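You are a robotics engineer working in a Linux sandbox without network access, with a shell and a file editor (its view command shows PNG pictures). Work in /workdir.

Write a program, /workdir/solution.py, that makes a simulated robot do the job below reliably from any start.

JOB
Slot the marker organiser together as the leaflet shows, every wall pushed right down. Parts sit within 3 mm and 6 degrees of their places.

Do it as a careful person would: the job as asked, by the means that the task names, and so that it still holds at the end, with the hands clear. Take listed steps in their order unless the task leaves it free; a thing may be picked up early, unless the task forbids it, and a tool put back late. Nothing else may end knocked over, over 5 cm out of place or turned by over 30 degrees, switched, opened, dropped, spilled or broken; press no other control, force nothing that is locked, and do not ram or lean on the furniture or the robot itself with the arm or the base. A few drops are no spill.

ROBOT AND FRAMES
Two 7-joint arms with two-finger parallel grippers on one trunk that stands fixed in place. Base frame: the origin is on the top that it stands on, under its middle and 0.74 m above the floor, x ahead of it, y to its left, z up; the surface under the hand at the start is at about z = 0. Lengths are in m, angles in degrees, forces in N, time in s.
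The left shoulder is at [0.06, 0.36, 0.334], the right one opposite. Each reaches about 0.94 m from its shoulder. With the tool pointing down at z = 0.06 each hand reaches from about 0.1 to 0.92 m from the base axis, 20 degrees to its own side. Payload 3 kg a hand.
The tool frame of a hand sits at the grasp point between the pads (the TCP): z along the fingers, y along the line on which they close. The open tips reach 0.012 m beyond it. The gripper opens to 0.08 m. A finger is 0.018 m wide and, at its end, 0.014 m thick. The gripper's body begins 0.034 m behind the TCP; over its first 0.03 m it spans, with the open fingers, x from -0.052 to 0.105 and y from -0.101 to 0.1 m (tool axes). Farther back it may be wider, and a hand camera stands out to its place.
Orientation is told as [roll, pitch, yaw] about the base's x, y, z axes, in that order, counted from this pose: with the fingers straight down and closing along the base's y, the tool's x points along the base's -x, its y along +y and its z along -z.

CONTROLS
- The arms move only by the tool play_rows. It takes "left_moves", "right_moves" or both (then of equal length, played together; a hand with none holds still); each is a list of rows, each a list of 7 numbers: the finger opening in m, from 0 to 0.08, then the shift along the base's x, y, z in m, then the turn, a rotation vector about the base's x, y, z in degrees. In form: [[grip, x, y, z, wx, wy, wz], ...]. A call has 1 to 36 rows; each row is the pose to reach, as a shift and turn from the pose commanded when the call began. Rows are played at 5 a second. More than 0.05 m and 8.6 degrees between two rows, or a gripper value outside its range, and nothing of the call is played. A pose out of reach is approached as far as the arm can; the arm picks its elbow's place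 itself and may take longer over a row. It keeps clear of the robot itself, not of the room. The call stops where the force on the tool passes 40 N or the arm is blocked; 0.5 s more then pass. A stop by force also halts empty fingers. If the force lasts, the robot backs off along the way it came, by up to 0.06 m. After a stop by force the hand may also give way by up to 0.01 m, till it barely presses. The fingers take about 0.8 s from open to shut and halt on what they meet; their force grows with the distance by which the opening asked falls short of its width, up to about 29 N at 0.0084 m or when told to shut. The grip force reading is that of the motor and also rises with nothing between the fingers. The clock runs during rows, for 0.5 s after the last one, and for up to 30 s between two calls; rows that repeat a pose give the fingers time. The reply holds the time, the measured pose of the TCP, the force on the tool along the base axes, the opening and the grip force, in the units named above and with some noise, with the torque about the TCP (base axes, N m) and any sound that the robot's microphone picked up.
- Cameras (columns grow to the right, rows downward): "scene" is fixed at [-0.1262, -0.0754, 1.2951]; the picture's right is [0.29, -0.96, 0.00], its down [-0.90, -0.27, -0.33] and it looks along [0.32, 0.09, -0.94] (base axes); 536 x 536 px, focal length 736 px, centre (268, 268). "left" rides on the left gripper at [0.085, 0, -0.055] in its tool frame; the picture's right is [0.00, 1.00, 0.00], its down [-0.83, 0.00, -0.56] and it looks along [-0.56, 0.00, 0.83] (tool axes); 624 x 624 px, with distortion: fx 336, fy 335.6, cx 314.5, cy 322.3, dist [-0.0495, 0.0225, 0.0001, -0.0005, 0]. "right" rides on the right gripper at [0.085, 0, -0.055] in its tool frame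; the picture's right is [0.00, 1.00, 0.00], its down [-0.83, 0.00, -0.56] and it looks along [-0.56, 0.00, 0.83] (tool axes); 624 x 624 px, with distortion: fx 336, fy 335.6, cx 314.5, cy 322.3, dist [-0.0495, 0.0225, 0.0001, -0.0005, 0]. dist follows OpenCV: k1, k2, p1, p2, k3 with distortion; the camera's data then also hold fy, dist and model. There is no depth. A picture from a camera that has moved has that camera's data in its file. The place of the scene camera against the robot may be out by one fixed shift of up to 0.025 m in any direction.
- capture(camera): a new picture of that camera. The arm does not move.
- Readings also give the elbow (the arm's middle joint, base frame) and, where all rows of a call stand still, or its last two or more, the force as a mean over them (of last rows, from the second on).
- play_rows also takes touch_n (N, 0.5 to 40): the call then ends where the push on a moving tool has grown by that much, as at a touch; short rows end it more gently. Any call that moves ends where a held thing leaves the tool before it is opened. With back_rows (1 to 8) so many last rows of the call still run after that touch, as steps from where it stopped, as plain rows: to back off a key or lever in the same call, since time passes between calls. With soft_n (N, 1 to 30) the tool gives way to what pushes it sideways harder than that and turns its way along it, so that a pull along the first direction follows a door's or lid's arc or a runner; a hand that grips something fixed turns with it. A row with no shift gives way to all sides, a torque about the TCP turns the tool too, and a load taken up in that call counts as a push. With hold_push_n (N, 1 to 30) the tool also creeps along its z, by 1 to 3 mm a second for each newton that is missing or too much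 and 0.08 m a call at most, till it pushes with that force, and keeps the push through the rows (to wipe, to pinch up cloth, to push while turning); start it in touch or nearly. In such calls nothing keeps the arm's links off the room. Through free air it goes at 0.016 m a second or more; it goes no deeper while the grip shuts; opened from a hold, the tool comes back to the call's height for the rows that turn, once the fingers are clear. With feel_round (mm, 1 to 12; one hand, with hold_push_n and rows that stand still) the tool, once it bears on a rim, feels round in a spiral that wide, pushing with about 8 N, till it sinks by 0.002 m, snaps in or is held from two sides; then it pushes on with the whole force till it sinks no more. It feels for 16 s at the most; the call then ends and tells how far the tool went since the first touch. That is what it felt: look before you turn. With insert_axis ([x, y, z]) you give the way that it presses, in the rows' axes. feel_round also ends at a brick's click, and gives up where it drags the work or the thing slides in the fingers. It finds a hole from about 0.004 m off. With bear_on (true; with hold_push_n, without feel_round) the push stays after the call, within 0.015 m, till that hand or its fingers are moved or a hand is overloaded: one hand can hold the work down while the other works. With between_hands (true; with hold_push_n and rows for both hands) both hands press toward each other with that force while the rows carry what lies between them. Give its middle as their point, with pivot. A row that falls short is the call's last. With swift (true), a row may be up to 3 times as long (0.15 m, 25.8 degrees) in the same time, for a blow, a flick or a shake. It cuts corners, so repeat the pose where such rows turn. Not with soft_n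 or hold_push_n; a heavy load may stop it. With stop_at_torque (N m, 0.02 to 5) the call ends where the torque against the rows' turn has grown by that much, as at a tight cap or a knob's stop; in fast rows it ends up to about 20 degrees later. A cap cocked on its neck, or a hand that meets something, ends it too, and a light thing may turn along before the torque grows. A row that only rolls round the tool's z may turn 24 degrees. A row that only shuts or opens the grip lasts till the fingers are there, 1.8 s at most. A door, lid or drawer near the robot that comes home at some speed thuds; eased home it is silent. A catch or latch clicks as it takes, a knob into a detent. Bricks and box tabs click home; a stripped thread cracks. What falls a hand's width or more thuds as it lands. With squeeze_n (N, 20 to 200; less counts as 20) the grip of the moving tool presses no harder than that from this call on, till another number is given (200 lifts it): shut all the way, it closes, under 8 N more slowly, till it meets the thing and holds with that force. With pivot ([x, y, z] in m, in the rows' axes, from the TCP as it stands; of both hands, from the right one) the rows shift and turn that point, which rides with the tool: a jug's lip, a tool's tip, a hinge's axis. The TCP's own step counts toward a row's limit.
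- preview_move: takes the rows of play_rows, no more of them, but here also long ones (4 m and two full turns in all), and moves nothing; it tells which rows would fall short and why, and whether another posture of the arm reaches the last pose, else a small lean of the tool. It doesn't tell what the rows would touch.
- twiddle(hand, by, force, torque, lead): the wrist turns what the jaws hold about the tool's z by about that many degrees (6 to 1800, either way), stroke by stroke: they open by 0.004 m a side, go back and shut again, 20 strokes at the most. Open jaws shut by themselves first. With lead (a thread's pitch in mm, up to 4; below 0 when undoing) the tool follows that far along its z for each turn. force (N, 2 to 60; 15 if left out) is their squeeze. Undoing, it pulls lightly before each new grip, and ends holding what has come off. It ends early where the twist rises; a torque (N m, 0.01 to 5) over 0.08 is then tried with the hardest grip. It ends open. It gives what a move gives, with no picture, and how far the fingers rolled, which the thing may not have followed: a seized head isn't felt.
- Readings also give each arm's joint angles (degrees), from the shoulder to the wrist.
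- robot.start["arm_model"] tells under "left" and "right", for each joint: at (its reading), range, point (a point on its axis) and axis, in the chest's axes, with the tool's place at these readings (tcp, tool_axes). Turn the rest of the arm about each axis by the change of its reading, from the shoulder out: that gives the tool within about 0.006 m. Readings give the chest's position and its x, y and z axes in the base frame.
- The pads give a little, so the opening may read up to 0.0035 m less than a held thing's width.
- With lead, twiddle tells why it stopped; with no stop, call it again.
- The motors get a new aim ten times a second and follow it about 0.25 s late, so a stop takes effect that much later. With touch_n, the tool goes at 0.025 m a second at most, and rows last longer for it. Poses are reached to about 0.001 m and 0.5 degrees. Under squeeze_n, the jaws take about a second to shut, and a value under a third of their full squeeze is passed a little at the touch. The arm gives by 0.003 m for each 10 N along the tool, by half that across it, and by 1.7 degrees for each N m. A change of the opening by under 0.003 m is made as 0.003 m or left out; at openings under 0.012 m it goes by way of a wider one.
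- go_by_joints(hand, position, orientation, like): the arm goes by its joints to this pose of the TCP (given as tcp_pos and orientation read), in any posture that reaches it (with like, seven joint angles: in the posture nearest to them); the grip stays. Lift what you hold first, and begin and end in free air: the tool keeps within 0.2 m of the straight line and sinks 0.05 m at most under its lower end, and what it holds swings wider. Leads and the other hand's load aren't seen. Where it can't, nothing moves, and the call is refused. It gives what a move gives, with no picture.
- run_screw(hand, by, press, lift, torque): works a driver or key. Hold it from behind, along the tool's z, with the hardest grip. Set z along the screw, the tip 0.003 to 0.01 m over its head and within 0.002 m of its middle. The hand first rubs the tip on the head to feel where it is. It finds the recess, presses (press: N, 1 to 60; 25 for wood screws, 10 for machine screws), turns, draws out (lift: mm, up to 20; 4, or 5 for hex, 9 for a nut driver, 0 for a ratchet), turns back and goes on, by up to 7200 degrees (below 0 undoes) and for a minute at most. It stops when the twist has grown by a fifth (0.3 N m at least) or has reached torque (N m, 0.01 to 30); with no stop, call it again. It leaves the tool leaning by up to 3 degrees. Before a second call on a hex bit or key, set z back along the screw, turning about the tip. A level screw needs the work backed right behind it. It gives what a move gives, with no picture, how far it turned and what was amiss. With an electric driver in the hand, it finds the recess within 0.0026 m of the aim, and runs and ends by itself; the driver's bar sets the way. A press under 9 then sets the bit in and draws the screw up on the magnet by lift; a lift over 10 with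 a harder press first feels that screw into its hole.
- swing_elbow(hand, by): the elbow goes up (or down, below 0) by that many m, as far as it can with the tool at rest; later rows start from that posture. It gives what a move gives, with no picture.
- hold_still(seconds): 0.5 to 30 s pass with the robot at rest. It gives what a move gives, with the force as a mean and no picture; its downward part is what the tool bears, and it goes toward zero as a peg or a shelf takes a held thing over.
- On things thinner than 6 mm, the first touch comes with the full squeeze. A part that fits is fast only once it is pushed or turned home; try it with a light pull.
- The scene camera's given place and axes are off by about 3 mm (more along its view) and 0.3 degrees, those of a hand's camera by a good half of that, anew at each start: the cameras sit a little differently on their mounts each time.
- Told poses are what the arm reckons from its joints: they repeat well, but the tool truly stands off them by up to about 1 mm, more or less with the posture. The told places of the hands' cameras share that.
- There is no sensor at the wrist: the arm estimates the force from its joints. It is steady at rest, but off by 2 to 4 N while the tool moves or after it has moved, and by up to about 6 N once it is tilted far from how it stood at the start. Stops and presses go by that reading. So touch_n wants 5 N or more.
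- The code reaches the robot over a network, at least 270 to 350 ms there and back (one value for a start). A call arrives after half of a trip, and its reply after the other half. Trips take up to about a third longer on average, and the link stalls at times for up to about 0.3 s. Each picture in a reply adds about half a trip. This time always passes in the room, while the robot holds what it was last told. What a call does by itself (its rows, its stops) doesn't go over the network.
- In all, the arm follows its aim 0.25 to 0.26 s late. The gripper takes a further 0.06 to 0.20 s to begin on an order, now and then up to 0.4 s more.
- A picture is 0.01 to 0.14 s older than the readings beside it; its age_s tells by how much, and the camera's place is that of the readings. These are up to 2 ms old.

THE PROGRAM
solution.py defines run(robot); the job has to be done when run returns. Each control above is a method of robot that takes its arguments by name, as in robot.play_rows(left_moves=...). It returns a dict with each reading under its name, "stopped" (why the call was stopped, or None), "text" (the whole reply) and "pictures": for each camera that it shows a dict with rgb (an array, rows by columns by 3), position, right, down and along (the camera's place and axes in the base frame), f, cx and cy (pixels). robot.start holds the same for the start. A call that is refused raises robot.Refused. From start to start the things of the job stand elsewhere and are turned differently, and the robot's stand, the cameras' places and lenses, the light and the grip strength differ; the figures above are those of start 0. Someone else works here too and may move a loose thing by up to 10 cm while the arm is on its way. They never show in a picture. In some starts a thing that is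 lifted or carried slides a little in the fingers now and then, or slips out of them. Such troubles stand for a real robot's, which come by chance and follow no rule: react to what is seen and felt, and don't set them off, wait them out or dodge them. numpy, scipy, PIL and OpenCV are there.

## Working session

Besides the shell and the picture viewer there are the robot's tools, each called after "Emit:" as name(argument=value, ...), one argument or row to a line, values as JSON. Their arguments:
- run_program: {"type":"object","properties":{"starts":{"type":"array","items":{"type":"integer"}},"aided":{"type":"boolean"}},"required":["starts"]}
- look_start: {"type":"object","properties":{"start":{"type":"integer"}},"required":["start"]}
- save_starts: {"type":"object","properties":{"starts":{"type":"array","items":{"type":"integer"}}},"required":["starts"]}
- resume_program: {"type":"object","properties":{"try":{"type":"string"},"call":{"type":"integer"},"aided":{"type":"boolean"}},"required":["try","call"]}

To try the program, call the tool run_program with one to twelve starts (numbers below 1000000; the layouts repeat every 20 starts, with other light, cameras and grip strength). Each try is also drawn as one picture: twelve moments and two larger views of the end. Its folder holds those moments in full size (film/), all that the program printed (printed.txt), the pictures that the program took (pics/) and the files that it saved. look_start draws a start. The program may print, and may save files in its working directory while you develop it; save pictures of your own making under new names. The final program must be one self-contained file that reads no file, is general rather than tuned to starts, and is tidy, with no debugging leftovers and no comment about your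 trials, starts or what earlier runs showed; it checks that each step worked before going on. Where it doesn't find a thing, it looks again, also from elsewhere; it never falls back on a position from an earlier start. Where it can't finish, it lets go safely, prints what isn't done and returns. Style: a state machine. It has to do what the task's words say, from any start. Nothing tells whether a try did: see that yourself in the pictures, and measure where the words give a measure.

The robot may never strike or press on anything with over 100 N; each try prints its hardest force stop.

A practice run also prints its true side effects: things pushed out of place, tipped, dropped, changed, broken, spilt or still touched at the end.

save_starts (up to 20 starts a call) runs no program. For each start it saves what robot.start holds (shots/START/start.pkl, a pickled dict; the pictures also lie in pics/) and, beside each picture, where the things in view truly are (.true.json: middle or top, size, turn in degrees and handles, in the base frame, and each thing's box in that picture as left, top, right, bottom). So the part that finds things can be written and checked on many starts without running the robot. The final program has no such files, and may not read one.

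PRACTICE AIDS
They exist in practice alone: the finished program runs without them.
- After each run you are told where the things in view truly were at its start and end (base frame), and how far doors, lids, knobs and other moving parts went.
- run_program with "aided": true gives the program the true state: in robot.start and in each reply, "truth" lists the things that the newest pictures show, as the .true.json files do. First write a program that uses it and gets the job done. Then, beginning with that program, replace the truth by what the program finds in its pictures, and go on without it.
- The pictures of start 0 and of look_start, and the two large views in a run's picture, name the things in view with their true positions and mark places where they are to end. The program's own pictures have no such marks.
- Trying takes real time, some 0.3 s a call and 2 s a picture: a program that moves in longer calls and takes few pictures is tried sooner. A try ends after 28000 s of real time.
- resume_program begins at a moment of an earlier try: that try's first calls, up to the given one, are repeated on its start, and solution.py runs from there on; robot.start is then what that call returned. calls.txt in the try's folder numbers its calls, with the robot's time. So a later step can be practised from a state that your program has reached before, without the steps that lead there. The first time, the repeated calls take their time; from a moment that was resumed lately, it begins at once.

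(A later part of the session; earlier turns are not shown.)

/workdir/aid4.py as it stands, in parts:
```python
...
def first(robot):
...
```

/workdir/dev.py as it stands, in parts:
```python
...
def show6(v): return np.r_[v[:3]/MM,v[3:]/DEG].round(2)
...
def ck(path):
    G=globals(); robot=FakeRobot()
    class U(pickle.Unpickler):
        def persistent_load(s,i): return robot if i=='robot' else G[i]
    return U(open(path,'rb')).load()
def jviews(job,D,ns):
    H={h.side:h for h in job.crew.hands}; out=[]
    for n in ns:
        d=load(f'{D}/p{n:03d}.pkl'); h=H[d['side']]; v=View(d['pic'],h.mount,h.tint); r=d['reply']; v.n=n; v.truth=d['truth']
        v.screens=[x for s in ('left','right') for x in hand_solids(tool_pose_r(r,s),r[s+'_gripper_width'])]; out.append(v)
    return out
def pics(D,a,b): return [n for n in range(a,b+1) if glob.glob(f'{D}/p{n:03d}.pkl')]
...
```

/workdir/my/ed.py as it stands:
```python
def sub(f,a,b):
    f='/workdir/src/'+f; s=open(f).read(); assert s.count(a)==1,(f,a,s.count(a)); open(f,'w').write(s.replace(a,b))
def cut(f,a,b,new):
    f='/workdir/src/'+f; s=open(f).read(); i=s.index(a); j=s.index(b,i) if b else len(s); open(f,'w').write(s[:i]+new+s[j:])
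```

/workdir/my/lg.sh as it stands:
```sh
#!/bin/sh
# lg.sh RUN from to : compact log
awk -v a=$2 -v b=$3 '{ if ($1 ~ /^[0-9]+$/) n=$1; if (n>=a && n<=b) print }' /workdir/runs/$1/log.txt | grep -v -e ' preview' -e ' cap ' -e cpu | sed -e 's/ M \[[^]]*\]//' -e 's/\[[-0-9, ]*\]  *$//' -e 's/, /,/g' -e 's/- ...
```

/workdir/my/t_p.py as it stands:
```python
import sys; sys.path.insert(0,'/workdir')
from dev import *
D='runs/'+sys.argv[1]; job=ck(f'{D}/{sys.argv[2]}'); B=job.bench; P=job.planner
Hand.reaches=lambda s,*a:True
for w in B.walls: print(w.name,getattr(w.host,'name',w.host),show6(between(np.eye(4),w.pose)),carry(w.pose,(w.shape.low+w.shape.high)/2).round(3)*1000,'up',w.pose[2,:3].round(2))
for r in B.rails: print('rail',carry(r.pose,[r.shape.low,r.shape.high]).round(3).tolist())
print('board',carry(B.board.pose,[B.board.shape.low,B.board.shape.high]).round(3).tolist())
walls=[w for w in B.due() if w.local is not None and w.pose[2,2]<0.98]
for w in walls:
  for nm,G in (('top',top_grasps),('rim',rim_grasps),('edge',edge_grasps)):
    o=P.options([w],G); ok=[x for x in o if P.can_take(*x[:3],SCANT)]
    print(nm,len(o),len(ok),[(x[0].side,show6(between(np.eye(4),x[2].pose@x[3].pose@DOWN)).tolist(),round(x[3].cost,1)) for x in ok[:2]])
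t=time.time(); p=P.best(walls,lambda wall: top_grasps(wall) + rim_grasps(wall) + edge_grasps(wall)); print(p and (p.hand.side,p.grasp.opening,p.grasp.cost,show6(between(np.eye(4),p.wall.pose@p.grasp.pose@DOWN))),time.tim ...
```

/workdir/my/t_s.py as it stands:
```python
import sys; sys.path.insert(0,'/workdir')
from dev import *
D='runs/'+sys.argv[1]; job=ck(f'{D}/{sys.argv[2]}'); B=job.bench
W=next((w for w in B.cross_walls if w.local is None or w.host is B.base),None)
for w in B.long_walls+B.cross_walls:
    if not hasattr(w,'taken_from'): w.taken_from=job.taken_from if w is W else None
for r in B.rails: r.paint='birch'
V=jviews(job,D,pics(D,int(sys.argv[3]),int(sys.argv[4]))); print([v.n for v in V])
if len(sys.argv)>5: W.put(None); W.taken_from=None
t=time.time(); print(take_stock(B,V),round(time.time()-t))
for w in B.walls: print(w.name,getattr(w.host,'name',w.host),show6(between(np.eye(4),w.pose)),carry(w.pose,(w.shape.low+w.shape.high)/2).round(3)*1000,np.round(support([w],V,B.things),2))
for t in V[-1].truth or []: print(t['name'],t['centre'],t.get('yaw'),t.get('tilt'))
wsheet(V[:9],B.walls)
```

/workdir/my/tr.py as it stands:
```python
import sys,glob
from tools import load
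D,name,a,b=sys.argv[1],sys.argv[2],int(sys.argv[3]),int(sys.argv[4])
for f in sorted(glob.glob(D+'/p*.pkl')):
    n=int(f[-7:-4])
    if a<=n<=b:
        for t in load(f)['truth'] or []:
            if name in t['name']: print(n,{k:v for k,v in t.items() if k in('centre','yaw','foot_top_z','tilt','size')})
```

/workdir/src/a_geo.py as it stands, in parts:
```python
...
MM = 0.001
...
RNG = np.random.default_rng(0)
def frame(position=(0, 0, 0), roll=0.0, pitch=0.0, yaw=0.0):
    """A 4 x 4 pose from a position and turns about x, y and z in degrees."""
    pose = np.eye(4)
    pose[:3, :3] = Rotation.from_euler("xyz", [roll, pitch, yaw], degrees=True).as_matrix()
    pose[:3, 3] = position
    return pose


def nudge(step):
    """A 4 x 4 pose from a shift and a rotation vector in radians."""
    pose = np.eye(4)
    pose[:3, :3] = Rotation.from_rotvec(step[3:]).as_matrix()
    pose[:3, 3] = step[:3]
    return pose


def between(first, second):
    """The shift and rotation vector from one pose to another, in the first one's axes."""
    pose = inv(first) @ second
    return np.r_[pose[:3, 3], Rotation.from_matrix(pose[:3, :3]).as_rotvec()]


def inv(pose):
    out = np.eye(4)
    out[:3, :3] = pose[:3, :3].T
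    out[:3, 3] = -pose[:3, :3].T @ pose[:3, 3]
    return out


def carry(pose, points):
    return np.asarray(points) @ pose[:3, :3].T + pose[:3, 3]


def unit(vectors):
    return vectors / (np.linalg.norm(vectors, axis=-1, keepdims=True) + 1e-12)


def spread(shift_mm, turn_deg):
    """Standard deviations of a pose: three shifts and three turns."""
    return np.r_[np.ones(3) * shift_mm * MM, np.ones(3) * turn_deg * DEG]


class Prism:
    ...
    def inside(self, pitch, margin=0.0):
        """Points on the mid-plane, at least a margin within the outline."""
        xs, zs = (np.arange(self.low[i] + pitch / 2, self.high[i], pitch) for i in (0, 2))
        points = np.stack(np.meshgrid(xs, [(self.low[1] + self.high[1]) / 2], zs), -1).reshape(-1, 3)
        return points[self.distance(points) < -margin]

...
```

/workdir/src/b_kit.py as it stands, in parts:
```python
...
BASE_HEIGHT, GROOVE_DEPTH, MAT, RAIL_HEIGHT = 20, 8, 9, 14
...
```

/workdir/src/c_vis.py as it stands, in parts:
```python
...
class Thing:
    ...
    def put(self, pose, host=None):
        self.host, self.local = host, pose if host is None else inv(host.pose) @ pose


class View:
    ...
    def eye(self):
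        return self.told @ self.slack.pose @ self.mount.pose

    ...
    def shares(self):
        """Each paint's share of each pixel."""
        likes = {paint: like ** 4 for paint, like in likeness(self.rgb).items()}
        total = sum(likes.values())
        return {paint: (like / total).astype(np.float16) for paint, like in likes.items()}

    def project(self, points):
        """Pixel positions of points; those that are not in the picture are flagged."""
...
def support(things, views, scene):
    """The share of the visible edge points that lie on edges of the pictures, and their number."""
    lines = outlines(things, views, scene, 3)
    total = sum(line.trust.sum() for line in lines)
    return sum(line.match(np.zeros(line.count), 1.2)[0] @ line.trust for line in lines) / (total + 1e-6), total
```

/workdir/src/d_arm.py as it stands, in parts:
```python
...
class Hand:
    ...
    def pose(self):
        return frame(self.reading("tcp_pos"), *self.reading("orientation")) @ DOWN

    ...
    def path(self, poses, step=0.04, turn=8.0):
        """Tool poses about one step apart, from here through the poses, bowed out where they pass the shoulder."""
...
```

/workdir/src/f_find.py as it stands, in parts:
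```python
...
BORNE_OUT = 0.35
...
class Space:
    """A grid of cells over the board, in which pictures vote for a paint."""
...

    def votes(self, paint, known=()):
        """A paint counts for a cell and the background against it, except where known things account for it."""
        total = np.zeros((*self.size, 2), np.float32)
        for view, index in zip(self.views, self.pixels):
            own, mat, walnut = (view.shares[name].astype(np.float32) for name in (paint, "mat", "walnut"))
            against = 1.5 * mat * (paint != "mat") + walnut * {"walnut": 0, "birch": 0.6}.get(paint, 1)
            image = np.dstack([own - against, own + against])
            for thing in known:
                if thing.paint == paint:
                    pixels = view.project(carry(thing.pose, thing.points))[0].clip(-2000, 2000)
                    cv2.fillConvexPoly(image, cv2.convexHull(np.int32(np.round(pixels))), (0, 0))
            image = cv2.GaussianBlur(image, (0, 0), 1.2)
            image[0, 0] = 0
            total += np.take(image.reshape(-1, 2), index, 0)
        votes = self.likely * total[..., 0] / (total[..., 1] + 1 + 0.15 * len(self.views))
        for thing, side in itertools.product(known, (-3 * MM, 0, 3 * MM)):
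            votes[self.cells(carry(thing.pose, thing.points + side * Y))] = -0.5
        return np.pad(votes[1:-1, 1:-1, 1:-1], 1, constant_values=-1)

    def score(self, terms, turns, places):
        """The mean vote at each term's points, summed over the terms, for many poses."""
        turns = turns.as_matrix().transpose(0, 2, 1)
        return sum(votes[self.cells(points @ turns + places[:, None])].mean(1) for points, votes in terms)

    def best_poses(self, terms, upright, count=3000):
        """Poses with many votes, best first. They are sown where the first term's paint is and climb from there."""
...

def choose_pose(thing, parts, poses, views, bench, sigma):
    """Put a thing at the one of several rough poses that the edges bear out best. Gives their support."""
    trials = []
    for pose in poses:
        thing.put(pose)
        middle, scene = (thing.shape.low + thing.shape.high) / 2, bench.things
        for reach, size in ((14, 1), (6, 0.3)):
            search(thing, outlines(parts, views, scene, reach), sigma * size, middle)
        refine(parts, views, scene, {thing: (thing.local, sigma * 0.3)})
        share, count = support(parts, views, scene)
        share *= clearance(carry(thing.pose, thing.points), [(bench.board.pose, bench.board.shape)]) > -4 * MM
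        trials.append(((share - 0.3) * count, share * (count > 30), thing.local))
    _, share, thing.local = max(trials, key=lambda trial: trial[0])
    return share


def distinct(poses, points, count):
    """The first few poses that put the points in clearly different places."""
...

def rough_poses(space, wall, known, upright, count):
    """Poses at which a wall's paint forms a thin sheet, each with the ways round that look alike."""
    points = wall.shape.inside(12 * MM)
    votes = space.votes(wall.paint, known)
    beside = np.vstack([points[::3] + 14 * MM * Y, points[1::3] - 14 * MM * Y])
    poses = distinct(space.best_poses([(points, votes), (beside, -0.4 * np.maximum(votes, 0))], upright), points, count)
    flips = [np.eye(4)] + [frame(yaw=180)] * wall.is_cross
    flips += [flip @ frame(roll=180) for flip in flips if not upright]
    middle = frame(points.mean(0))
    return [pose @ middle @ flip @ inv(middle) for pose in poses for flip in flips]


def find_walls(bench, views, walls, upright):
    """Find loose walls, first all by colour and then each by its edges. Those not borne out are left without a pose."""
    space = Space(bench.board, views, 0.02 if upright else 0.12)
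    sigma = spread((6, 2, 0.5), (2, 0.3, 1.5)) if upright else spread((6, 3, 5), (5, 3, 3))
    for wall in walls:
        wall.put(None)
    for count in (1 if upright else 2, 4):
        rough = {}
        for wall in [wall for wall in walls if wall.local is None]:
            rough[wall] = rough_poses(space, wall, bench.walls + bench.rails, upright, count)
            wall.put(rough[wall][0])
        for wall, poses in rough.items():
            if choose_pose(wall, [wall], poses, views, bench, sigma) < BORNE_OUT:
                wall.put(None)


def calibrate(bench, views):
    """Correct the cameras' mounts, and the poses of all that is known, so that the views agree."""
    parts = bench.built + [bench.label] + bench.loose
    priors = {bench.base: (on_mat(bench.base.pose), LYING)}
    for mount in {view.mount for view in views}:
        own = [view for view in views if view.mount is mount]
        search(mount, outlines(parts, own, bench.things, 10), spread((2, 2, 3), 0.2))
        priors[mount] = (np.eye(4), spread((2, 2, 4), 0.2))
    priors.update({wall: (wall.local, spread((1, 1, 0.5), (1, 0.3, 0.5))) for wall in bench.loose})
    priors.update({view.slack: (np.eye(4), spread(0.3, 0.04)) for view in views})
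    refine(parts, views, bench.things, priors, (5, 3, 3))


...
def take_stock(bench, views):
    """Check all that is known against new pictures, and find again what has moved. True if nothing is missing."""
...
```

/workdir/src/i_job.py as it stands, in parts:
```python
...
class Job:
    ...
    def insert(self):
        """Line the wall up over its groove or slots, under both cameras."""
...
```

```bash
cd /workdir && python3 my/t_p.py 038_start47 ck_345_pick.ck | grep -v cross; python3 my/tr.py runs/038_start47 yellow 289 380 | cut -c1-150 | awk 'NR%3==1'; sh my/lg.sh 038_start47 345 376 150;  python3 my/t_s.py 038_start47 ck_289_look_again.ck 289 320 | head -7
```

```text
blue base [375.55 100.41  21.31  -0.5   -0.31  89.87] [375. 101.  67.] up [-0.   -0.01  1.  ]
red base [335.34 100.45  21.19   0.1    0.24  89.79] [335. 101.  60.] up [-0.  0.  1.]
orange base [295.38 100.55  21.11  -0.78  -0.67  89.89] [295. 101.  53.] up [-0.   -0.02  1.  ]
yellow None [308.59 327.44  22.37  67.69  62.92  67.77] [333. 326.  24.] up [-0.    1.    0.08]
rail [[0.222, 0.379, 0.009], [0.439, 0.366, 0.023]]
rail [[0.222, 0.279, 0.009], [0.438, 0.266, 0.023]]
rail [[0.268, -0.213, 0.009], [0.281, -0.023, 0.022]]
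rail [[0.348, -0.214, 0.009], [0.361, -0.023, 0.023]]
board [[0.196, -0.22, -0.02], [0.508, 0.419, 0.009]]
top 0 0 []
rim 762 0 []
294 {'centre': [0.334, 0.325, 0.025], 'size': [0.17, 0.004, 0.049], 'yaw': -94.0, 'tilt': 90, 'foot_top_z': [0.023, 0.027]}
310 {'centre': [0.334, 0.325, 0.025], 'size': [0.17, 0.004, 0.049], 'yaw': -94.0, 'tilt': 90, 'foot_top_z': [0.023, 0.027]}
328 {'centre': [0.334, 0.325, 0.025], 'size': [0.17, 0.004, 0.049], 'yaw': -94.0, 'tilt': 90, 'foot_top_z': [0.023, 0.027]}
339 {'centre': [0.334, 0.325, 0.025], 'size': [0.17, 0.004, 0.049], 'yaw': -94.0, 'tilt': 90, 'foot_top_z': [0.023, 0.027]}
360 {'centre': [0.33, 0.096, 0.234], 'size': [0.17, 0.004, 0.049], 'yaw': -2.0, 'tilt': 126, 'foot_top_z': [0.209, 0.259]}
380 {'centre': [0.254, 0.101, 0.078], 'size': [0.17, 0.004, 0.049], 'yaw': -90.0, 'tilt': 180, 'foot_top_z': [0.053, 0.103]}
== pick 345 right yellow [-18.0,5.0,24.5,-90.0,0,0]
346 r 9 [0.4061,-0.1659,0.4128] [-1.5,0.7,95.2] F [1.0,1.9,0.8] w 0.061 
347 r 8 [0.3632,0.0871,0.2449] [-2.9,0.5,90.3] F [-0.3,2.3,1.3] w 0.061 
348 r 8 [0.3254,0.3088,0.0988] [-4.3,0,85.5] F [0,0.0,0.4] w 0.061 
349 r swing_elbow [0.3261,0.3086,0.0989] [-4.3,0,85.5] F [-0.2,1.2,0.7] w 0.061 
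351 r 2 [0.3286,0.3074,0.0598] [-4.9,0.3,85.5] F [0.2,2.1,3.2] w 0.061 
352 r 4 [0.3318,0.3074,0.0302] [-4.9,0.3,85.5] F [-0.1,3.4,2.7] w 0.061 
353 r 1 [0.3318,0.3074,0.0303] [-5.0,0.3,85.5] F [-0.3,3.4,3.2] w 0.0479 
== bring 353
== hand_over 353
354 r 12 [0.3374,0.2237,0.1607] [-13.0,-10.2,123.6] F [0.2,0.4,-0.1] w 0.0479 
355 r 12 [0.3462,0.0918,0.2405] [-40.9,6.2,177.9] F [0.4,1.4,2.0] w 0.0479 
356 r swing_elbow [0.3468,0.0915,0.2404] [-40.9,6.3,177.9] F [-1.5,0,0.8] w 0.0479 
358 l 10 [0.4403,0.3214,0.4591] [-20.2,-18.3,-51.9] F [-2.3,2.6,-1.0] w 0.0142 
359 l 10 [0.4297,0.2232,0.3378] [-54.1,0.6,-11.0] F [0.8,1.4,0.8] w 0.0142 
361 l 4 [0.4204,0.1753,0.3014] [-54.9,0.4,-11.2] F [-2.8,2.3,-0.1] w 0.0142 
363 l 3 [0.4118,0.1362,0.273] [-54.9,0.4,-11.2] F [-2.6,0.9,-0.2] w 0.0142 
364 l 2 [0.4079,0.1121,0.2555] [-54.5,0.3,-11.2] F [-2.4,1.7,-1.4] w 0.0142 
365 l 1 [0.4078,0.112,0.2557] [-54.4,0.3,-11.2] F [-3.1,1.8,-1.3] w 0.0032 
366 r 1 [0.3464,0.0917,0.2402] [-40.8,6.2,177.9] F [-1.4,-0.2,0.9] w 0.0608 
367 r 6 [0.3357,0.0268,0.3147] [-40.8,6.3,177.9] F [0.6,1.6,0.2] w 0.0608 
368 r 9 [0.3928,-0.1959,0.4477] [-18.2,-10.3,141.7] F [-1.3,1.3,1.0] w 0.0608 
369 r swing_elbow [0.3928,-0.1958,0.4476] [-18.2,-10.3,141.7] F [-2.3,1.7,0.7] w 0.0608 
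370 r 9 [0.4504,-0.42,0.5806] [-0.4,-0.1,100.1] F [-1.0,2.8,0.1] w 0.0608 
371 r swing_elbow [0.4501,-0.4195,0.5805] [-0.4,-0.1,100.1] F [-1.3,2.1,-0.3] w 0.0608 
372 r go_by_joints [0.4499,-0.4192,0.58] [-0.4,0.1,100.0] F [0.6,2.3,2.0] w 0.0608 
== bring 372
373 l 11 [0.3273,0.0649,0.2182] [-15.8,-12.2,-51.0] F [0.8,0.1,-0.3] w 0.0032 
374 l 10 [0.2553,0.0223,0.1844] [0.2,10.9,-90.0] F [1.0,-1.2,-1.3] w 0.0032 
   measure [313.9,100.3,9.1,0,0.0,-0.1] b[0.1,0,0,-0.2,0,0.0] r[0,0,0.2,0.3,-0.1,0] o[-0.1,0,0.1,-0.7,-0.1,0] sup 0.74
376 l 5 [0.2535,0.0215,0.1006] [0.1,11.4,-89.9] F [1.9,-0.7,-0.8] w 0.0032 
== insert 376
[294, 299, 303, 310, 314, 317]
True 13
blue base [374.45 100.71  21.47  -0.52  -0.56  89.82] [374. 101.  67.] [  0.67 915.24]
red base [334.05 100.74  21.47   0.24   0.1   89.67] [334. 101.  60.] [  0.57 706.68]
orange base [294.28 101.16  23.     0.25  -0.92  89.9 ] [294. 101.  55.] [  0.56 490.5 ]
yellow None [357.83 323.57  25.08  66.81 -72.19 -72.56] [333. 325.  25.] [   0.73 1040.38]
cross wall None [314.05 -37.77   9.33  -0.49   0.16  -0.63] [314. -37.  53.] [  0.52 177.38]Traceback (most recent call last):
  File "/workdir/my/t_p.py", line 12, in <module>
    print(nm,len(o),len(ok),[(x[0].side,show6(between(np.eye(4),x[2].pose@x[3].pose@DOWN)).tolist(),round(x[3].cost,1)) for x in ok[:2]])
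                                                                          ^^^^^^^^^
AttributeError: 'numpy.ndarray' object has no attribute 'pose'
```

View /workdir/my/c.png

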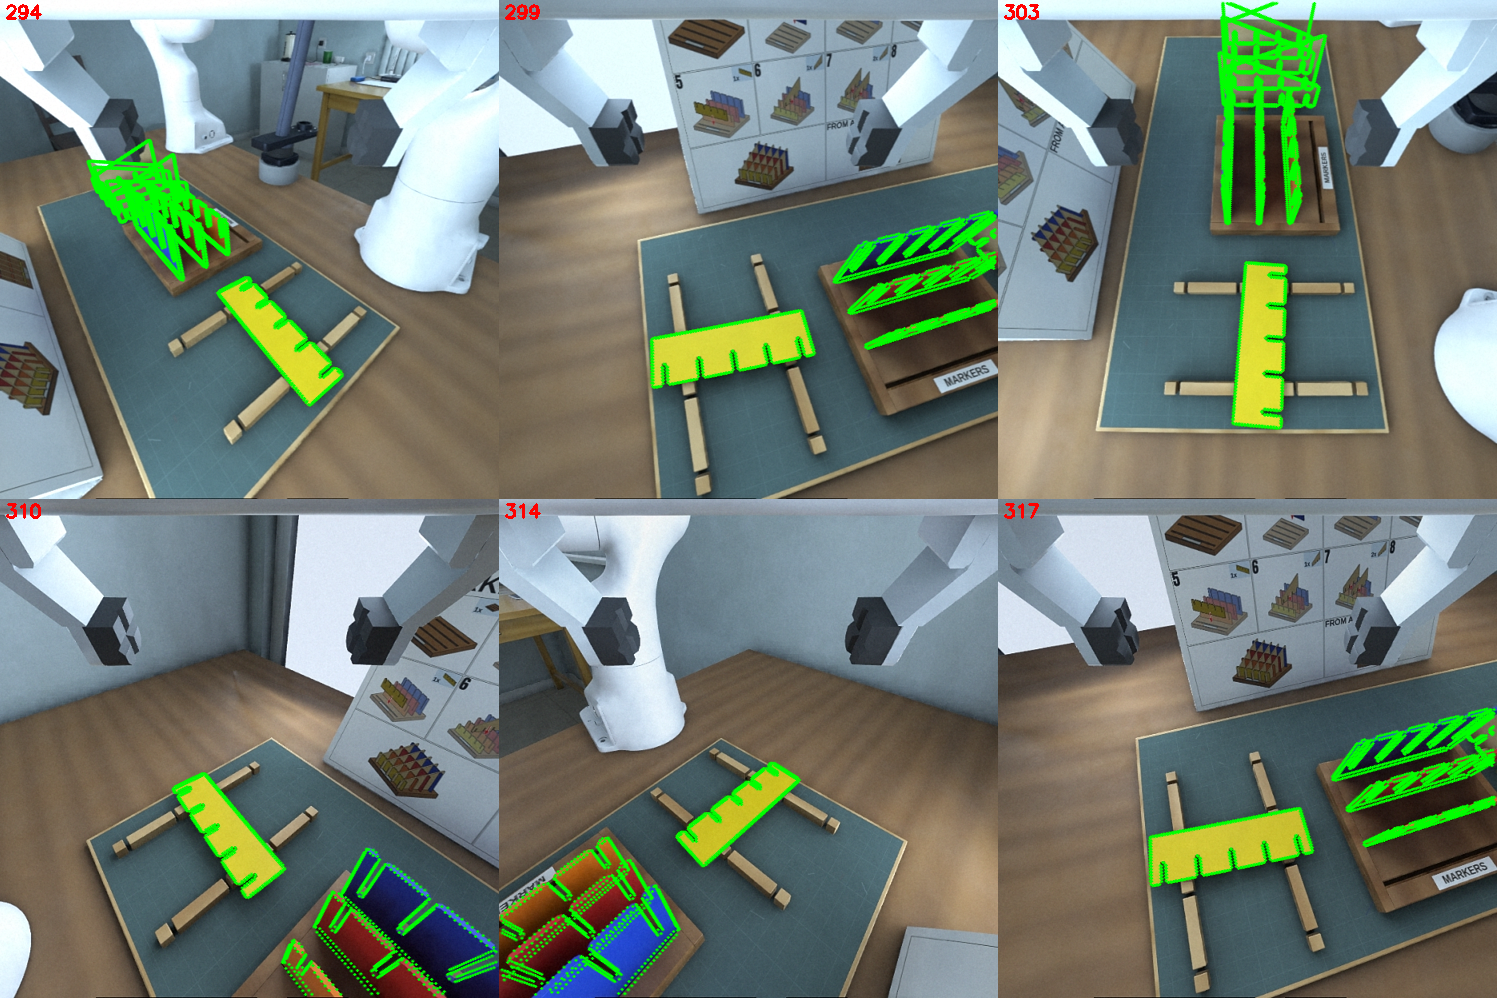

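```bash
cd /workdir && sed -i 's/x\[2\].pose@x\[3\].pose/x[1].pose@x[2].pose/; s/x\[3\].cost/x[2].cost/' my/t_p.py && python3 my/t_p.py 038_start23 ck_544_pick.ck | grep -v "^rail\|base \["; python3 my/tr.py runs/038_start23 cross 433 440 | cut -c1-150 | head -6;  python3 my/t_s.py 038_start23 ck_429_look_again.ck 429 460 | grep -v "base \[\|long wall\|organiser"
```

```text
cross wall None [ 314.73 -228.87    9.28   -0.12   -0.2  -179.92] [ 315. -229.   53.] up [0. 0. 1.]
cross wall None [ 315.16 -308.91    9.44   -0.1    -0.26   -0.02] [ 315. -309.   53.] up [ 0. -0.  1.]
cross wall None [ 315.07 -269.16    9.31   -0.34   -0.22   -0.05] [ 315. -269.   53.] up [ 0.   -0.01  1.  ]
cross wall None [ 314.92 -348.77    9.57   -0.32   -0.38 -179.94] [ 315. -349.   53.] up [0. 0. 1.]
board [[0.196, -0.37, -0.02], [0.508, 0.272, 0.009]]
None 4.1484832763671875e-05
434 {'centre': [0.311, -0.188, 0.032], 'size': [0.15, 0.004, 0.087], 'yaw': 1.0, 'tilt': 63, 'foot_top_z': [0.01, 0.054]}
434 {'centre': [0.315, -0.228, 0.052], 'size': [0.15, 0.004, 0.087], 'yaw': -180.0, 'tilt': 0, 'foot_top_z': [0.009, 0.096]}
434 {'centre': [0.315, -0.268, 0.052], 'size': [0.15, 0.004, 0.087], 'yaw': 0.0, 'tilt': 0, 'foot_top_z': [0.009, 0.096]}
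434 {'centre': [0.315, -0.308, 0.052], 'size': [0.15, 0.004, 0.087], 'yaw': 0.0, 'tilt': 0, 'foot_top_z': [0.009, 0.096]}
434 {'centre': [0.315, -0.348, 0.052], 'size': [0.15, 0.004, 0.087], 'yaw': -180.0, 'tilt': 0, 'foot_top_z': [0.009, 0.096]}
438 {'centre': [0.311, -0.188, 0.032], 'size': [0.15, 0.004, 0.087], 'yaw': 1.0, 'tilt': 63, 'foot_top_z': [0.01, 0.054]}
[434, 438, 441, 444, 449, 453, 456]
False 28
cross wall None [ 314.66 -228.84    9.13   -0.11   -0.22 -179.97] [ 315. -229.   53.] [  0.58 827.17]
cross wall None [ 315.14 -309.05    9.49   -0.28   -0.24   -0.18] [ 315. -309.   53.] [  0.6  577.73]
cross wall None [ 315.1  -269.17    8.99   -0.2    -0.09   -0.16] [ 315. -269.   53.] [  0.69 747.28]
cross wall None [ 314.99 -348.54   10.02   -0.36   -0.74 -179.85] [ 315. -348.   54.] [  0.53 412.53]
sloping cross wall [0.311, -0.188, 0.032] 1.0 63
sloping cross wall [0.315, -0.228, 0.052] -180.0 0
sloping cross wall [0.315, -0.268, 0.052] 0.0 0
sloping cross wall [0.315, -0.308, 0.052] 0.0 0
sloping cross wall [0.315, -0.348, 0.052] -180.0 0
```

View /workdir/my/c.png

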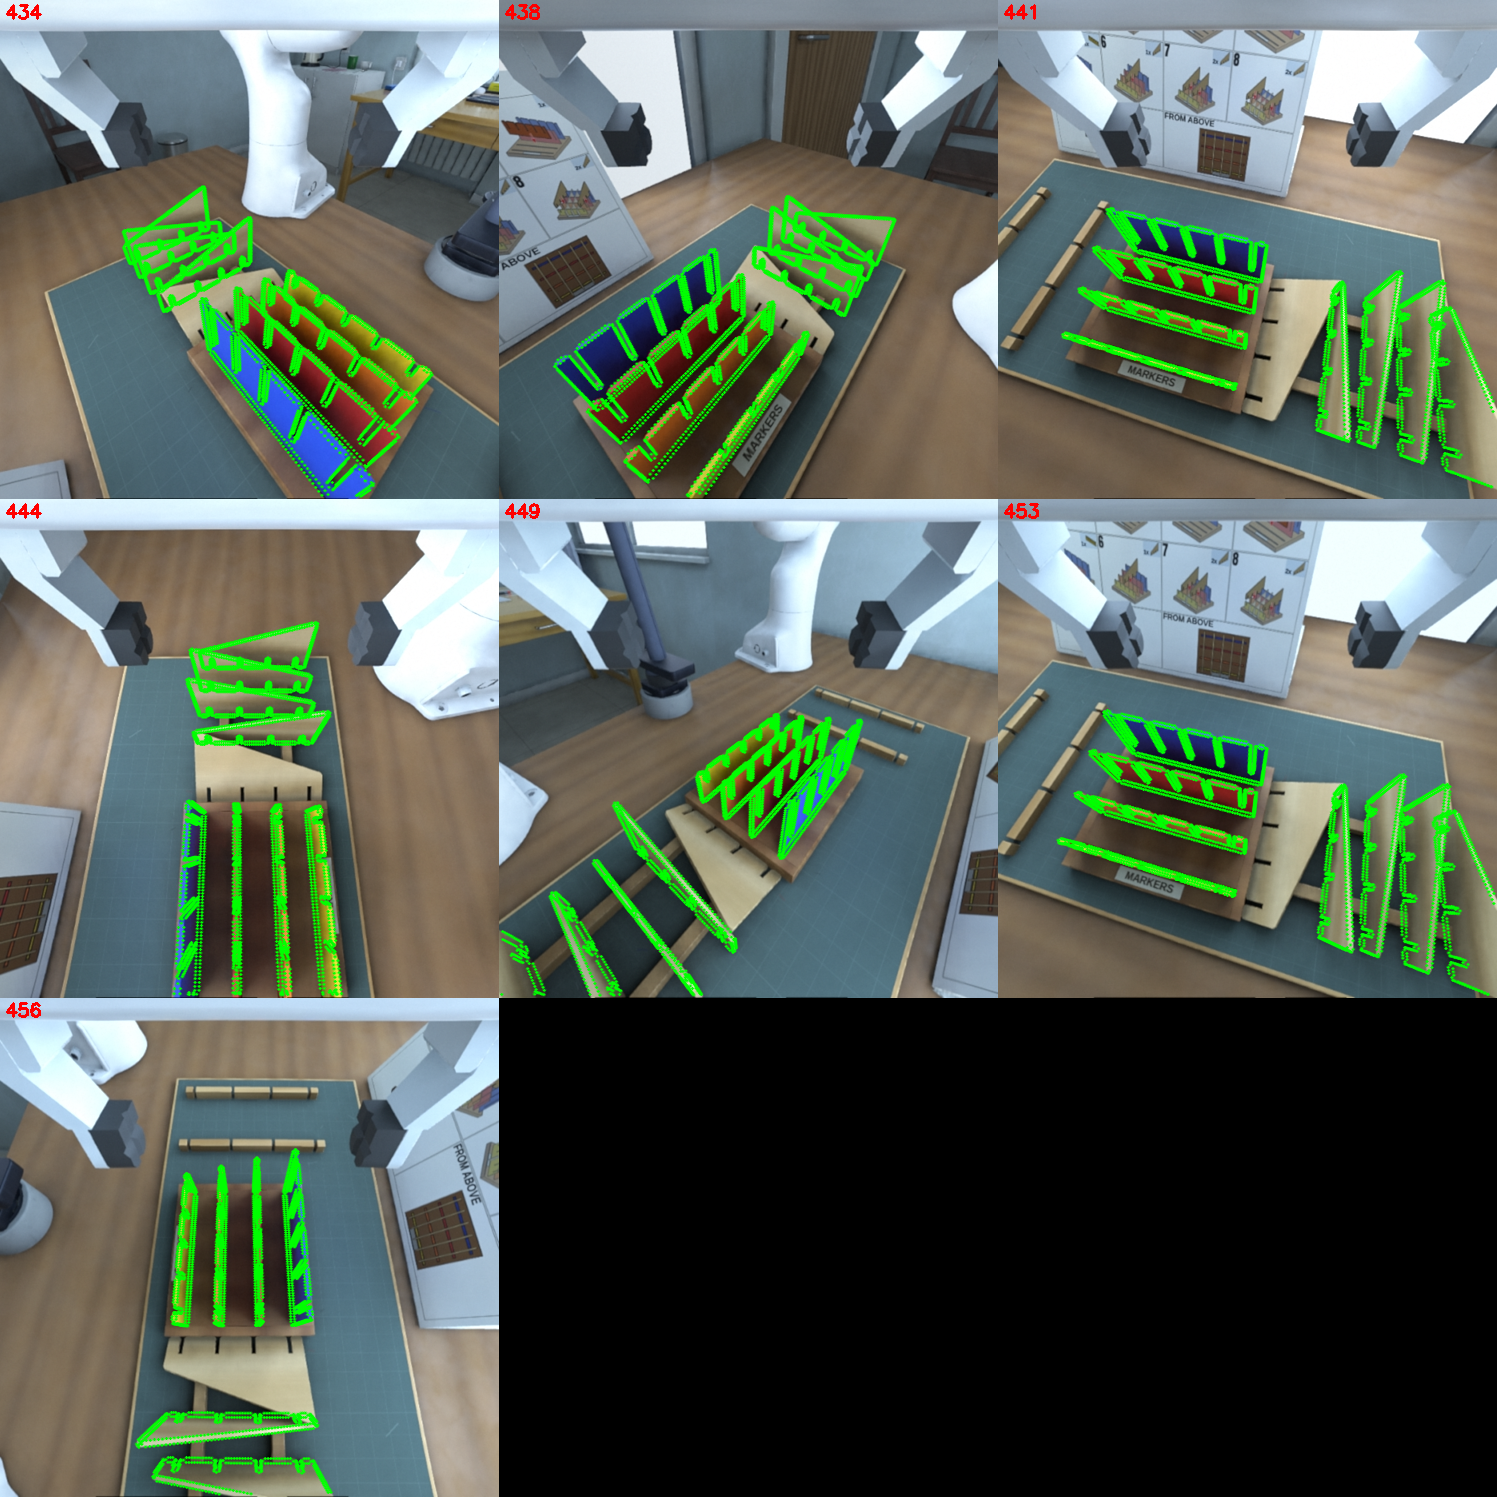

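```bash
cd /workdir && cat > my/t_r.py <<'E'
import sys; sys.path.insert(0,'/workdir')
from dev import *
D='runs/'+sys.argv[1]; job=ck(f'{D}/{sys.argv[2]}'); B=job.bench
V=jviews(job,D,pics(D,int(sys.argv[3]),int(sys.argv[4])))
W=job.plan.wall; W.put(None)
true=frame((0.311,-0.188,0.032),yaw=1,roll=63)@frame((0,0,-0.0435))
print(choose_pose(W,[W],[true],V,B,spread((6,3,5),(5,3,3))),show6(between(true,W.pose))); true=W.pose; W.put(None)
sp=Space(B.board,V,0.12); pts=W.shape.inside(12*MM); votes=sp.votes(W.paint,B.walls+B.rails)
beside=np.vstack([pts[::3]+14*MM*Y,pts[1::3]-14*MM*Y]); terms=[(pts,votes),(beside,-0.4*np.maximum(votes,0))]
sc=lambda p:[round(float(sp.score([t],Rotation.from_matrix(p[None,:3,:3]),p[None,:3,3])[0]),2) for t in terms]
print('true',sc(true))
for p in distinct(sp.best_poses(terms,False),pts,6): print(sc(p),carry(p,pts.mean(0)).round(3)*1000,p[:3,1].round(2),p[:3,2].round(2))
print(carry(true,pts.mean(0))*1000,true[:3,1],true[:3,2])
ims=[np.clip(128+127*votes[:,:,k],0,255).astype(np.uint8)[::-1,::-1] for k in (3,5,7,9,11,14)]
cv2.imwrite('my/c.png',cv2.resize(np.vstack([np.hstack(ims[i:i+2]) for i in (0,2,4)]),None,fx=2.5,fy=2.5,interpolation=0))
E
python3 my/t_r.py 038_start23 ck_429_look_again.ck 429 460
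```

```text
0.49797094646635803 [ 0.34  0.74  0.35 -0.31 -0.26 -0.71]
true [0.37, -0.14]
[0.39, -0.05] [ 317. -193.   56.] [-0.39 -0.91  0.14] [-0.92  0.38 -0.06]
[0.39, -0.06] [ 304. -162.   30.] [-0.07  1.    0.04] [-0.25  0.02 -0.97]
[0.39, -0.06] [ 323. -161.   70.] [ 0.17 -0.98  0.1 ] [-0.91 -0.19 -0.36]
[0.4, -0.07] [ 328. -162.   58.] [-0.1   0.99 -0.07] [0.99 0.11 0.08]
[0.4, -0.08] [ 299. -186.   56.] [ 0.49  0.85 -0.21] [-0.23  0.35  0.91]
[0.4, -0.08] [ 311. -187.   59.] [-0.64 -0.75  0.13] [-0.74  0.66  0.11]
[ 318.43 -179.01   28.42] [0.   0.46 0.89] [ 0.01 -0.89  0.46]
```

View /workdir/my/c.png

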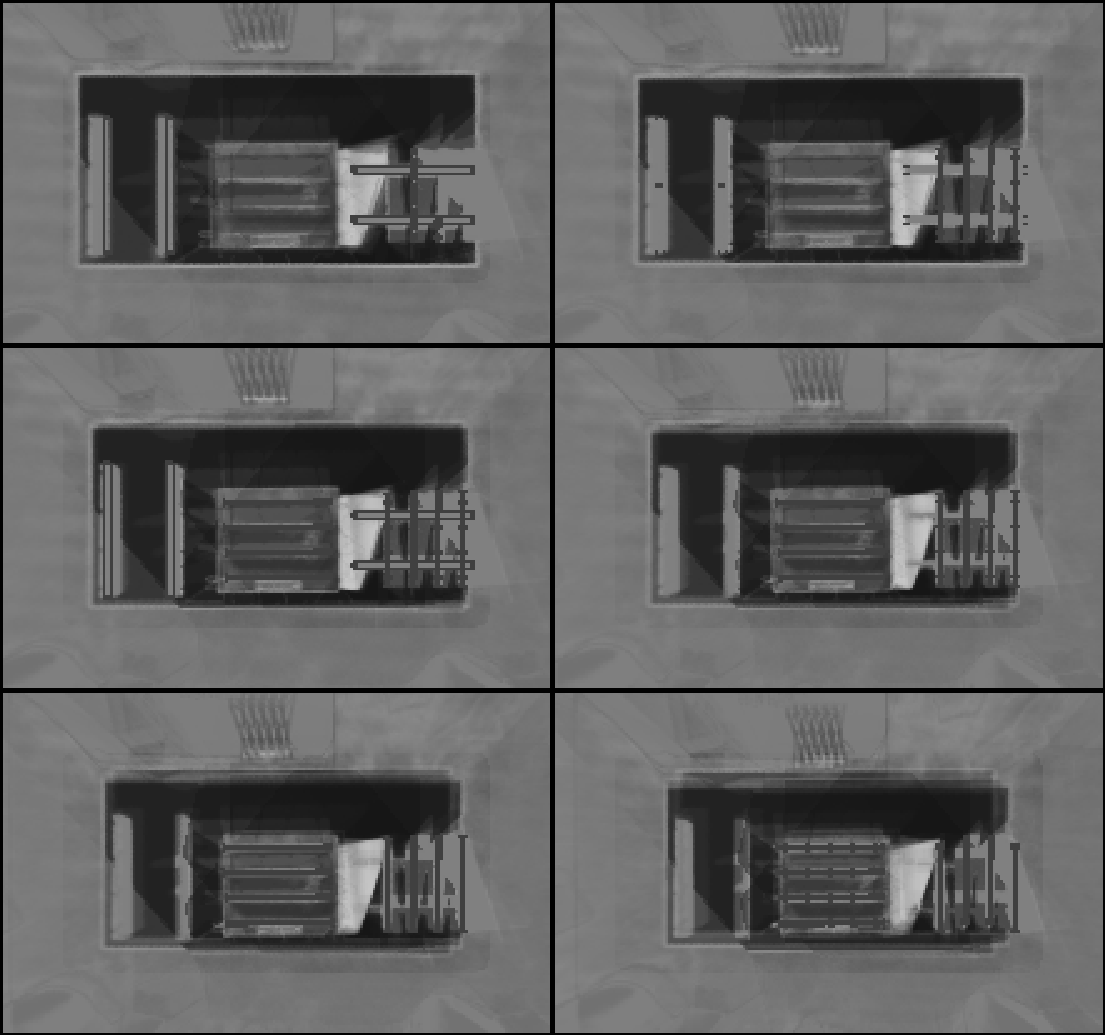

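```bash
cd /workdir && cp -r src src_bak_1320 && python3 - <<'E'
import sys
sys.path.insert(0,'/workdir/my')
from ed import *
cut('f_find.py','    def votes(self, paint, known=()):','def choose_pose(','''    def marks(self, paint, known):
        """Per view and cell: a paint's share less the background's, and their sum, unless known things account for it."""
        for view, index in zip(self.views, self.pixels):
            own, mat, walnut = (view.shares[name].astype(np.float32) for name in (paint, "mat", "walnut"))
            against = 1.5 * mat * (paint != "mat") + walnut * {"walnut": 0, "birch": 0.6}.get(paint, 1)
            image = np.dstack([own - against, own + against])
            for thing in known:
                if thing.paint == paint:
                    pixels = view.project(carry(thing.pose, thing.points))[0].clip(-2000, 2000)
                    cv2.fillConvexPoly(image, cv2.convexHull(np.int32(np.round(pixels))), (0, 0))
            image = cv2.GaussianBlur(image, (0, 0), 1.2)
            image[0, 0] = 0
            yield np.take(image.reshape(-1, 2), index, 0)

    def votes(self, paint, known=()):
        """How far the views agree that a cell holds a paint. No room is left where known things are."""
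        total = sum(self.marks(paint, known))
        votes = self.likely * total[..., 0] / (total[..., 1] + 1 + 0.15 * len(self.views))
        for thing, side in itertools.product(known, (-3 * MM, 0, 3 * MM)):
            votes[self.cells(carry(thing.pose, thing.points + side * Y))] = -0.5
        return np.pad(votes[1:-1, 1:-1, 1:-1], 1, constant_values=-1)

    def layers(self, paint, known):
        """Like votes, but for each view by itself."""
        return np.stack([np.int8(50 * mark[..., 0]) for mark in self.marks(paint, known)], -1)

    def score(self, terms, turns, places):
        """The mean vote at each term's points, summed over the terms, for many poses.

        Layers count by the area that a sheet takes up in their view, so that it covers all of its paint."""
        turns, score = turns.as_matrix().transpose(0, 2, 1), 0
        for points, votes in terms:
            mean = votes[self.cells(points @ turns + places[:, None])].mean(1, dtype=np.float32)
            if mean.ndim > 1:
                rays = unit(np.array([view.eye[:3, 3] for view in self.views]) - places[:, None])
                mean = (mean * np.abs(np.einsum("nvj,nj->nv", rays, turns[:, 1]))).mean(1) / 10
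            score += mean
        return score

    def best_poses(self, terms, upright, count=3000):
        """Poses with many votes, best first. They are sown where the first term's paint is and climb from there."""
        points, votes = terms[0]
        middle = points.mean(0)
        terms = [(points - middle, votes) for points, votes in terms]
        free = np.array([1, 1, 0, 0, 0, 1] if upright else [1] * 6)
        chance = np.maximum(votes, 0).ravel().astype(float) ** 4 + 1e-12
        cells = np.transpose(np.unravel_index(RNG.choice(chance.size, count, p=chance / chance.sum()), self.size))
        turns = Rotation.from_rotvec(RNG.uniform(-np.pi, np.pi, (count, 3)) * free[3:])
        places = self.origin + cells * self.CELL - turns.apply(terms[0][0][RNG.integers(len(points), size=count)]) / 2
        if upright:
            places[:, 2] = MAT * MM + middle[2]
        score = self.score(terms, turns, places)
        for size in (1, 0.7, 0.45, 0.25, 0.12):
            for _ in range(14):
                steps = RNG.normal(size=(len(score), 6)) * spread(14, 14) * free * size * RNG.random((len(score), 6))
                tried = Rotation.from_rotvec(steps[:, 3:]) * turns
                new = self.score(terms, tried, places + steps[:, :3])
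                steps *= (new > score)[:, None]
                turns, places = Rotation.from_rotvec(steps[:, 3:]) * turns, places + steps[:, :3]
                score = np.maximum(score, new)
            order = np.argsort(-score)[:len(score) // 2]
            turns, places, score = turns[order], places[order], score[order]
        return [nudge(np.r_[place, turn]) @ frame(-middle) for place, turn in zip(places, turns.as_rotvec())]


''')
cut('f_find.py','def rough_poses(','def calibrate(','''def rough_poses(space, wall, known, upright, count):
    """Poses at which a wall's paint forms a thin upright sheet, or else at which the wall covers most of it."""
    points = wall.shape.inside(12 * MM)
    votes = space.votes(wall.paint, known)
    if upright:
        term = np.vstack([points[::3] + 14 * MM * Y, points[1::3] - 14 * MM * Y]), -0.4 * np.maximum(votes, 0)
    else:
        term = points, space.layers(wall.paint, known)
    return distinct(space.best_poses([(points, votes), term], upright), points, count)


def look_alikes(wall, poses, upright):
    """The poses, each with the ways round that look much the same."""
    flips = [np.eye(4)] + [frame(yaw=180)] * wall.is_cross
    flips += [flip @ frame(roll=180) for flip in flips if not upright]
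    middle = frame(wall.shape.inside(12 * MM).mean(0) if wall.is_cross else (wall.shape.low + wall.shape.high) / 2)
    return [pose @ middle @ flip @ inv(middle) for pose in poses for flip in flips]


def find_walls(bench, views, walls, upright):
    """Find loose walls, first all by colour and then each by its edges. Those not borne out are left without a pose."""
    space = Space(bench.board, views, 0.02 if upright else 0.12)
    sigma = spread((6, 2, 0.5), (2, 0.3, 1.5)) if upright else spread((6, 3, 5), (5, 3, 3))
    for wall in walls:
        wall.put(None)
    for count in (1 if upright else 2, 4):
        rough = {}
        for wall in [wall for wall in walls if wall.local is None]:
            rough[wall] = rough_poses(space, wall, bench.walls + bench.rails, upright, count)
            wall.put(rough[wall][0])
        for wall, poses in rough.items():
            share = choose_pose(wall, [wall], look_alikes(wall, poses, upright), views, bench, sigma)
            if not upright:
                share = choose_pose(wall, [wall], look_alikes(wall, [wall.pose], upright), views, bench, sigma * 0.2)
            if share < BORNE_OUT:
                wall.put(None)


''')
E
cat > my/t_f.py <<'E'
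import sys,re; sys.path.insert(0,'/workdir')
from dev import *
for a in sys.argv[1:]:
    run,n=a.split(':'); D='runs/'+run; n=int(n); job=ck(f'{D}/ck_{n:03d}_look_again.ck'); B=job.bench
    ns=pics(D,n,n+36)[:8]; V=jviews(job,D,ns); before={w:(None if w.local is None else w.pose) for w in B.long_walls+B.cross_walls}
    t=time.time(); ok=take_stock(B,V); print(a,len(V),ok,round(time.time()-t),'s')
    T={}
    for v in V:
        for x in v.truth or []: T[x['name'],tuple(x['centre'])]=x
    for w in B.walls:
        if before[w] is None or np.abs(before[w]-w.pose).max()>0.1 or w is job.plan.wall:
            c=carry(w.pose,(w.shape.low+w.shape.high)/2); x=min((x for x in T.values() if w.name in x['name']),key=lambda x:np.linalg.norm(c-x['centre']))
            print('  ',w.name,'err',((c-x['centre'])*1000).round(0),'tilt',round(np.degrees(np.arccos(w.pose[2,2]))),x['tilt'],np.round(support([w],V,B.things),2))
E
(python3 my/t_f.py 038_start23:429 038_start23:552 038_start23:748 038_start23:871 038_start23:73 038_start23:306 > my/o1.txt 2>&1 &) ; python3 my/t_f.py 038_start47:289 038_start47:108 038_start41:111 038_start24:148 038_start24:268 038_start24:400 038_start47:617 038_start23:225; sleep 45; cat my/o1.txt
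```

```text
038_start47:289 6 True 19 s
   yellow err [-1.  0.  0.] tilt 90 90 [   0.72 1040.36]
038_start47:108 8 True 29 s
   red err [-0.  1.  0.] tilt 58 58 [   0.68 2084.68]
038_start41:111 8 True 22 s
   red err [2. 1. 0.] tilt 102 102 [   0.62 2206.06]
038_start24:148 8 True 9 s
   red err [ 0.  0. -0.] tilt 0 0 [   0.75 1464.17]
038_start24:268 8 True 21 s
   yellow err [0. 1. 1.] tilt 89 90 [   0.72 1404.96]
038_start24:400 8 True 15 s
   cross wall err [ 3. -1. -6.] tilt 4 8 [  0.49 871.45]
038_start47:617 8 True 17 s
   cross wall err [-0. -1. -0.] tilt 0 0 [  0.77 890.81]
038_start23:225 7 True 23 s
   orange err [-0.  0.  1.] tilt 4 4 [   0.75 1200.52]
```

```bash
cd /workdir && sleep 20; cat my/o1.txt; ps aux | grep t_f | head -3; for r in 23 24 47; do grep -A1 -h "^== look_again" runs/038_start$r/log.txt | grep look_again | tr '\n' ' '; echo; done;  grep -h cpu runs/038_start23/log.txt | sort -k2 -n -r | head -5
```

```text
038_start23:429 8 True 34 s
   cross wall err [0. 0. 1.] tilt 63 63 [  0.54 971.37]
038_start23:552 8 True 32 s
   cross wall err [0. 0. 1.] tilt 61 63 [  0.51 963.5 ]
   cross wall err [-0. -1.  1.] tilt 0 0 [  0.7  799.74]
038_start23:748 8 True 55 s
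   cross wall err [  2.   2. -13.] tilt 83 65 [   0.35 1112.04]
   cross wall err [-1. -1.  0.] tilt 61 61 [  0.52 886.76]
038_start23:871 8 False 67 s
   cross wall err [-1. -1.  1.] tilt 77 77 [   0.58 1207.29]
   cross wall err [-1. -2. -0.] tilt 64 61 [  0.4  913.97]
038_start23:73 7 False 24 s
   blue err [-0. -1.  0.] tilt 51 51 [   0.65 2400.87]
038_start23:306 8 True 16 s
   yellow err [0. 1. 1.] tilt 90 90 [   0.71 1408.27]
root        28  0.0  0.0      0     0 ?        I<    2026   0:00 [kworker/R-inet_frag_wq]
agent    10503  0.0  0.0   4320  2600 ?        S    13:13   0:00 grep t_f
== look_again 73 == look_again 225 == look_again 306 == look_again 429 == look_again 552 == look_again 748 == look_again 871 
== look_again 69 == look_again 148 == look_again 268 == look_again 400 == look_again 803 
== look_again 108 == look_again 227 == look_again 289 == look_again 396 == look_again 617 == look_again 657 
   cpu 260.4
   cpu 210.8
   cpu 199.7
   cpu 182.8
   cpu 35.6
```

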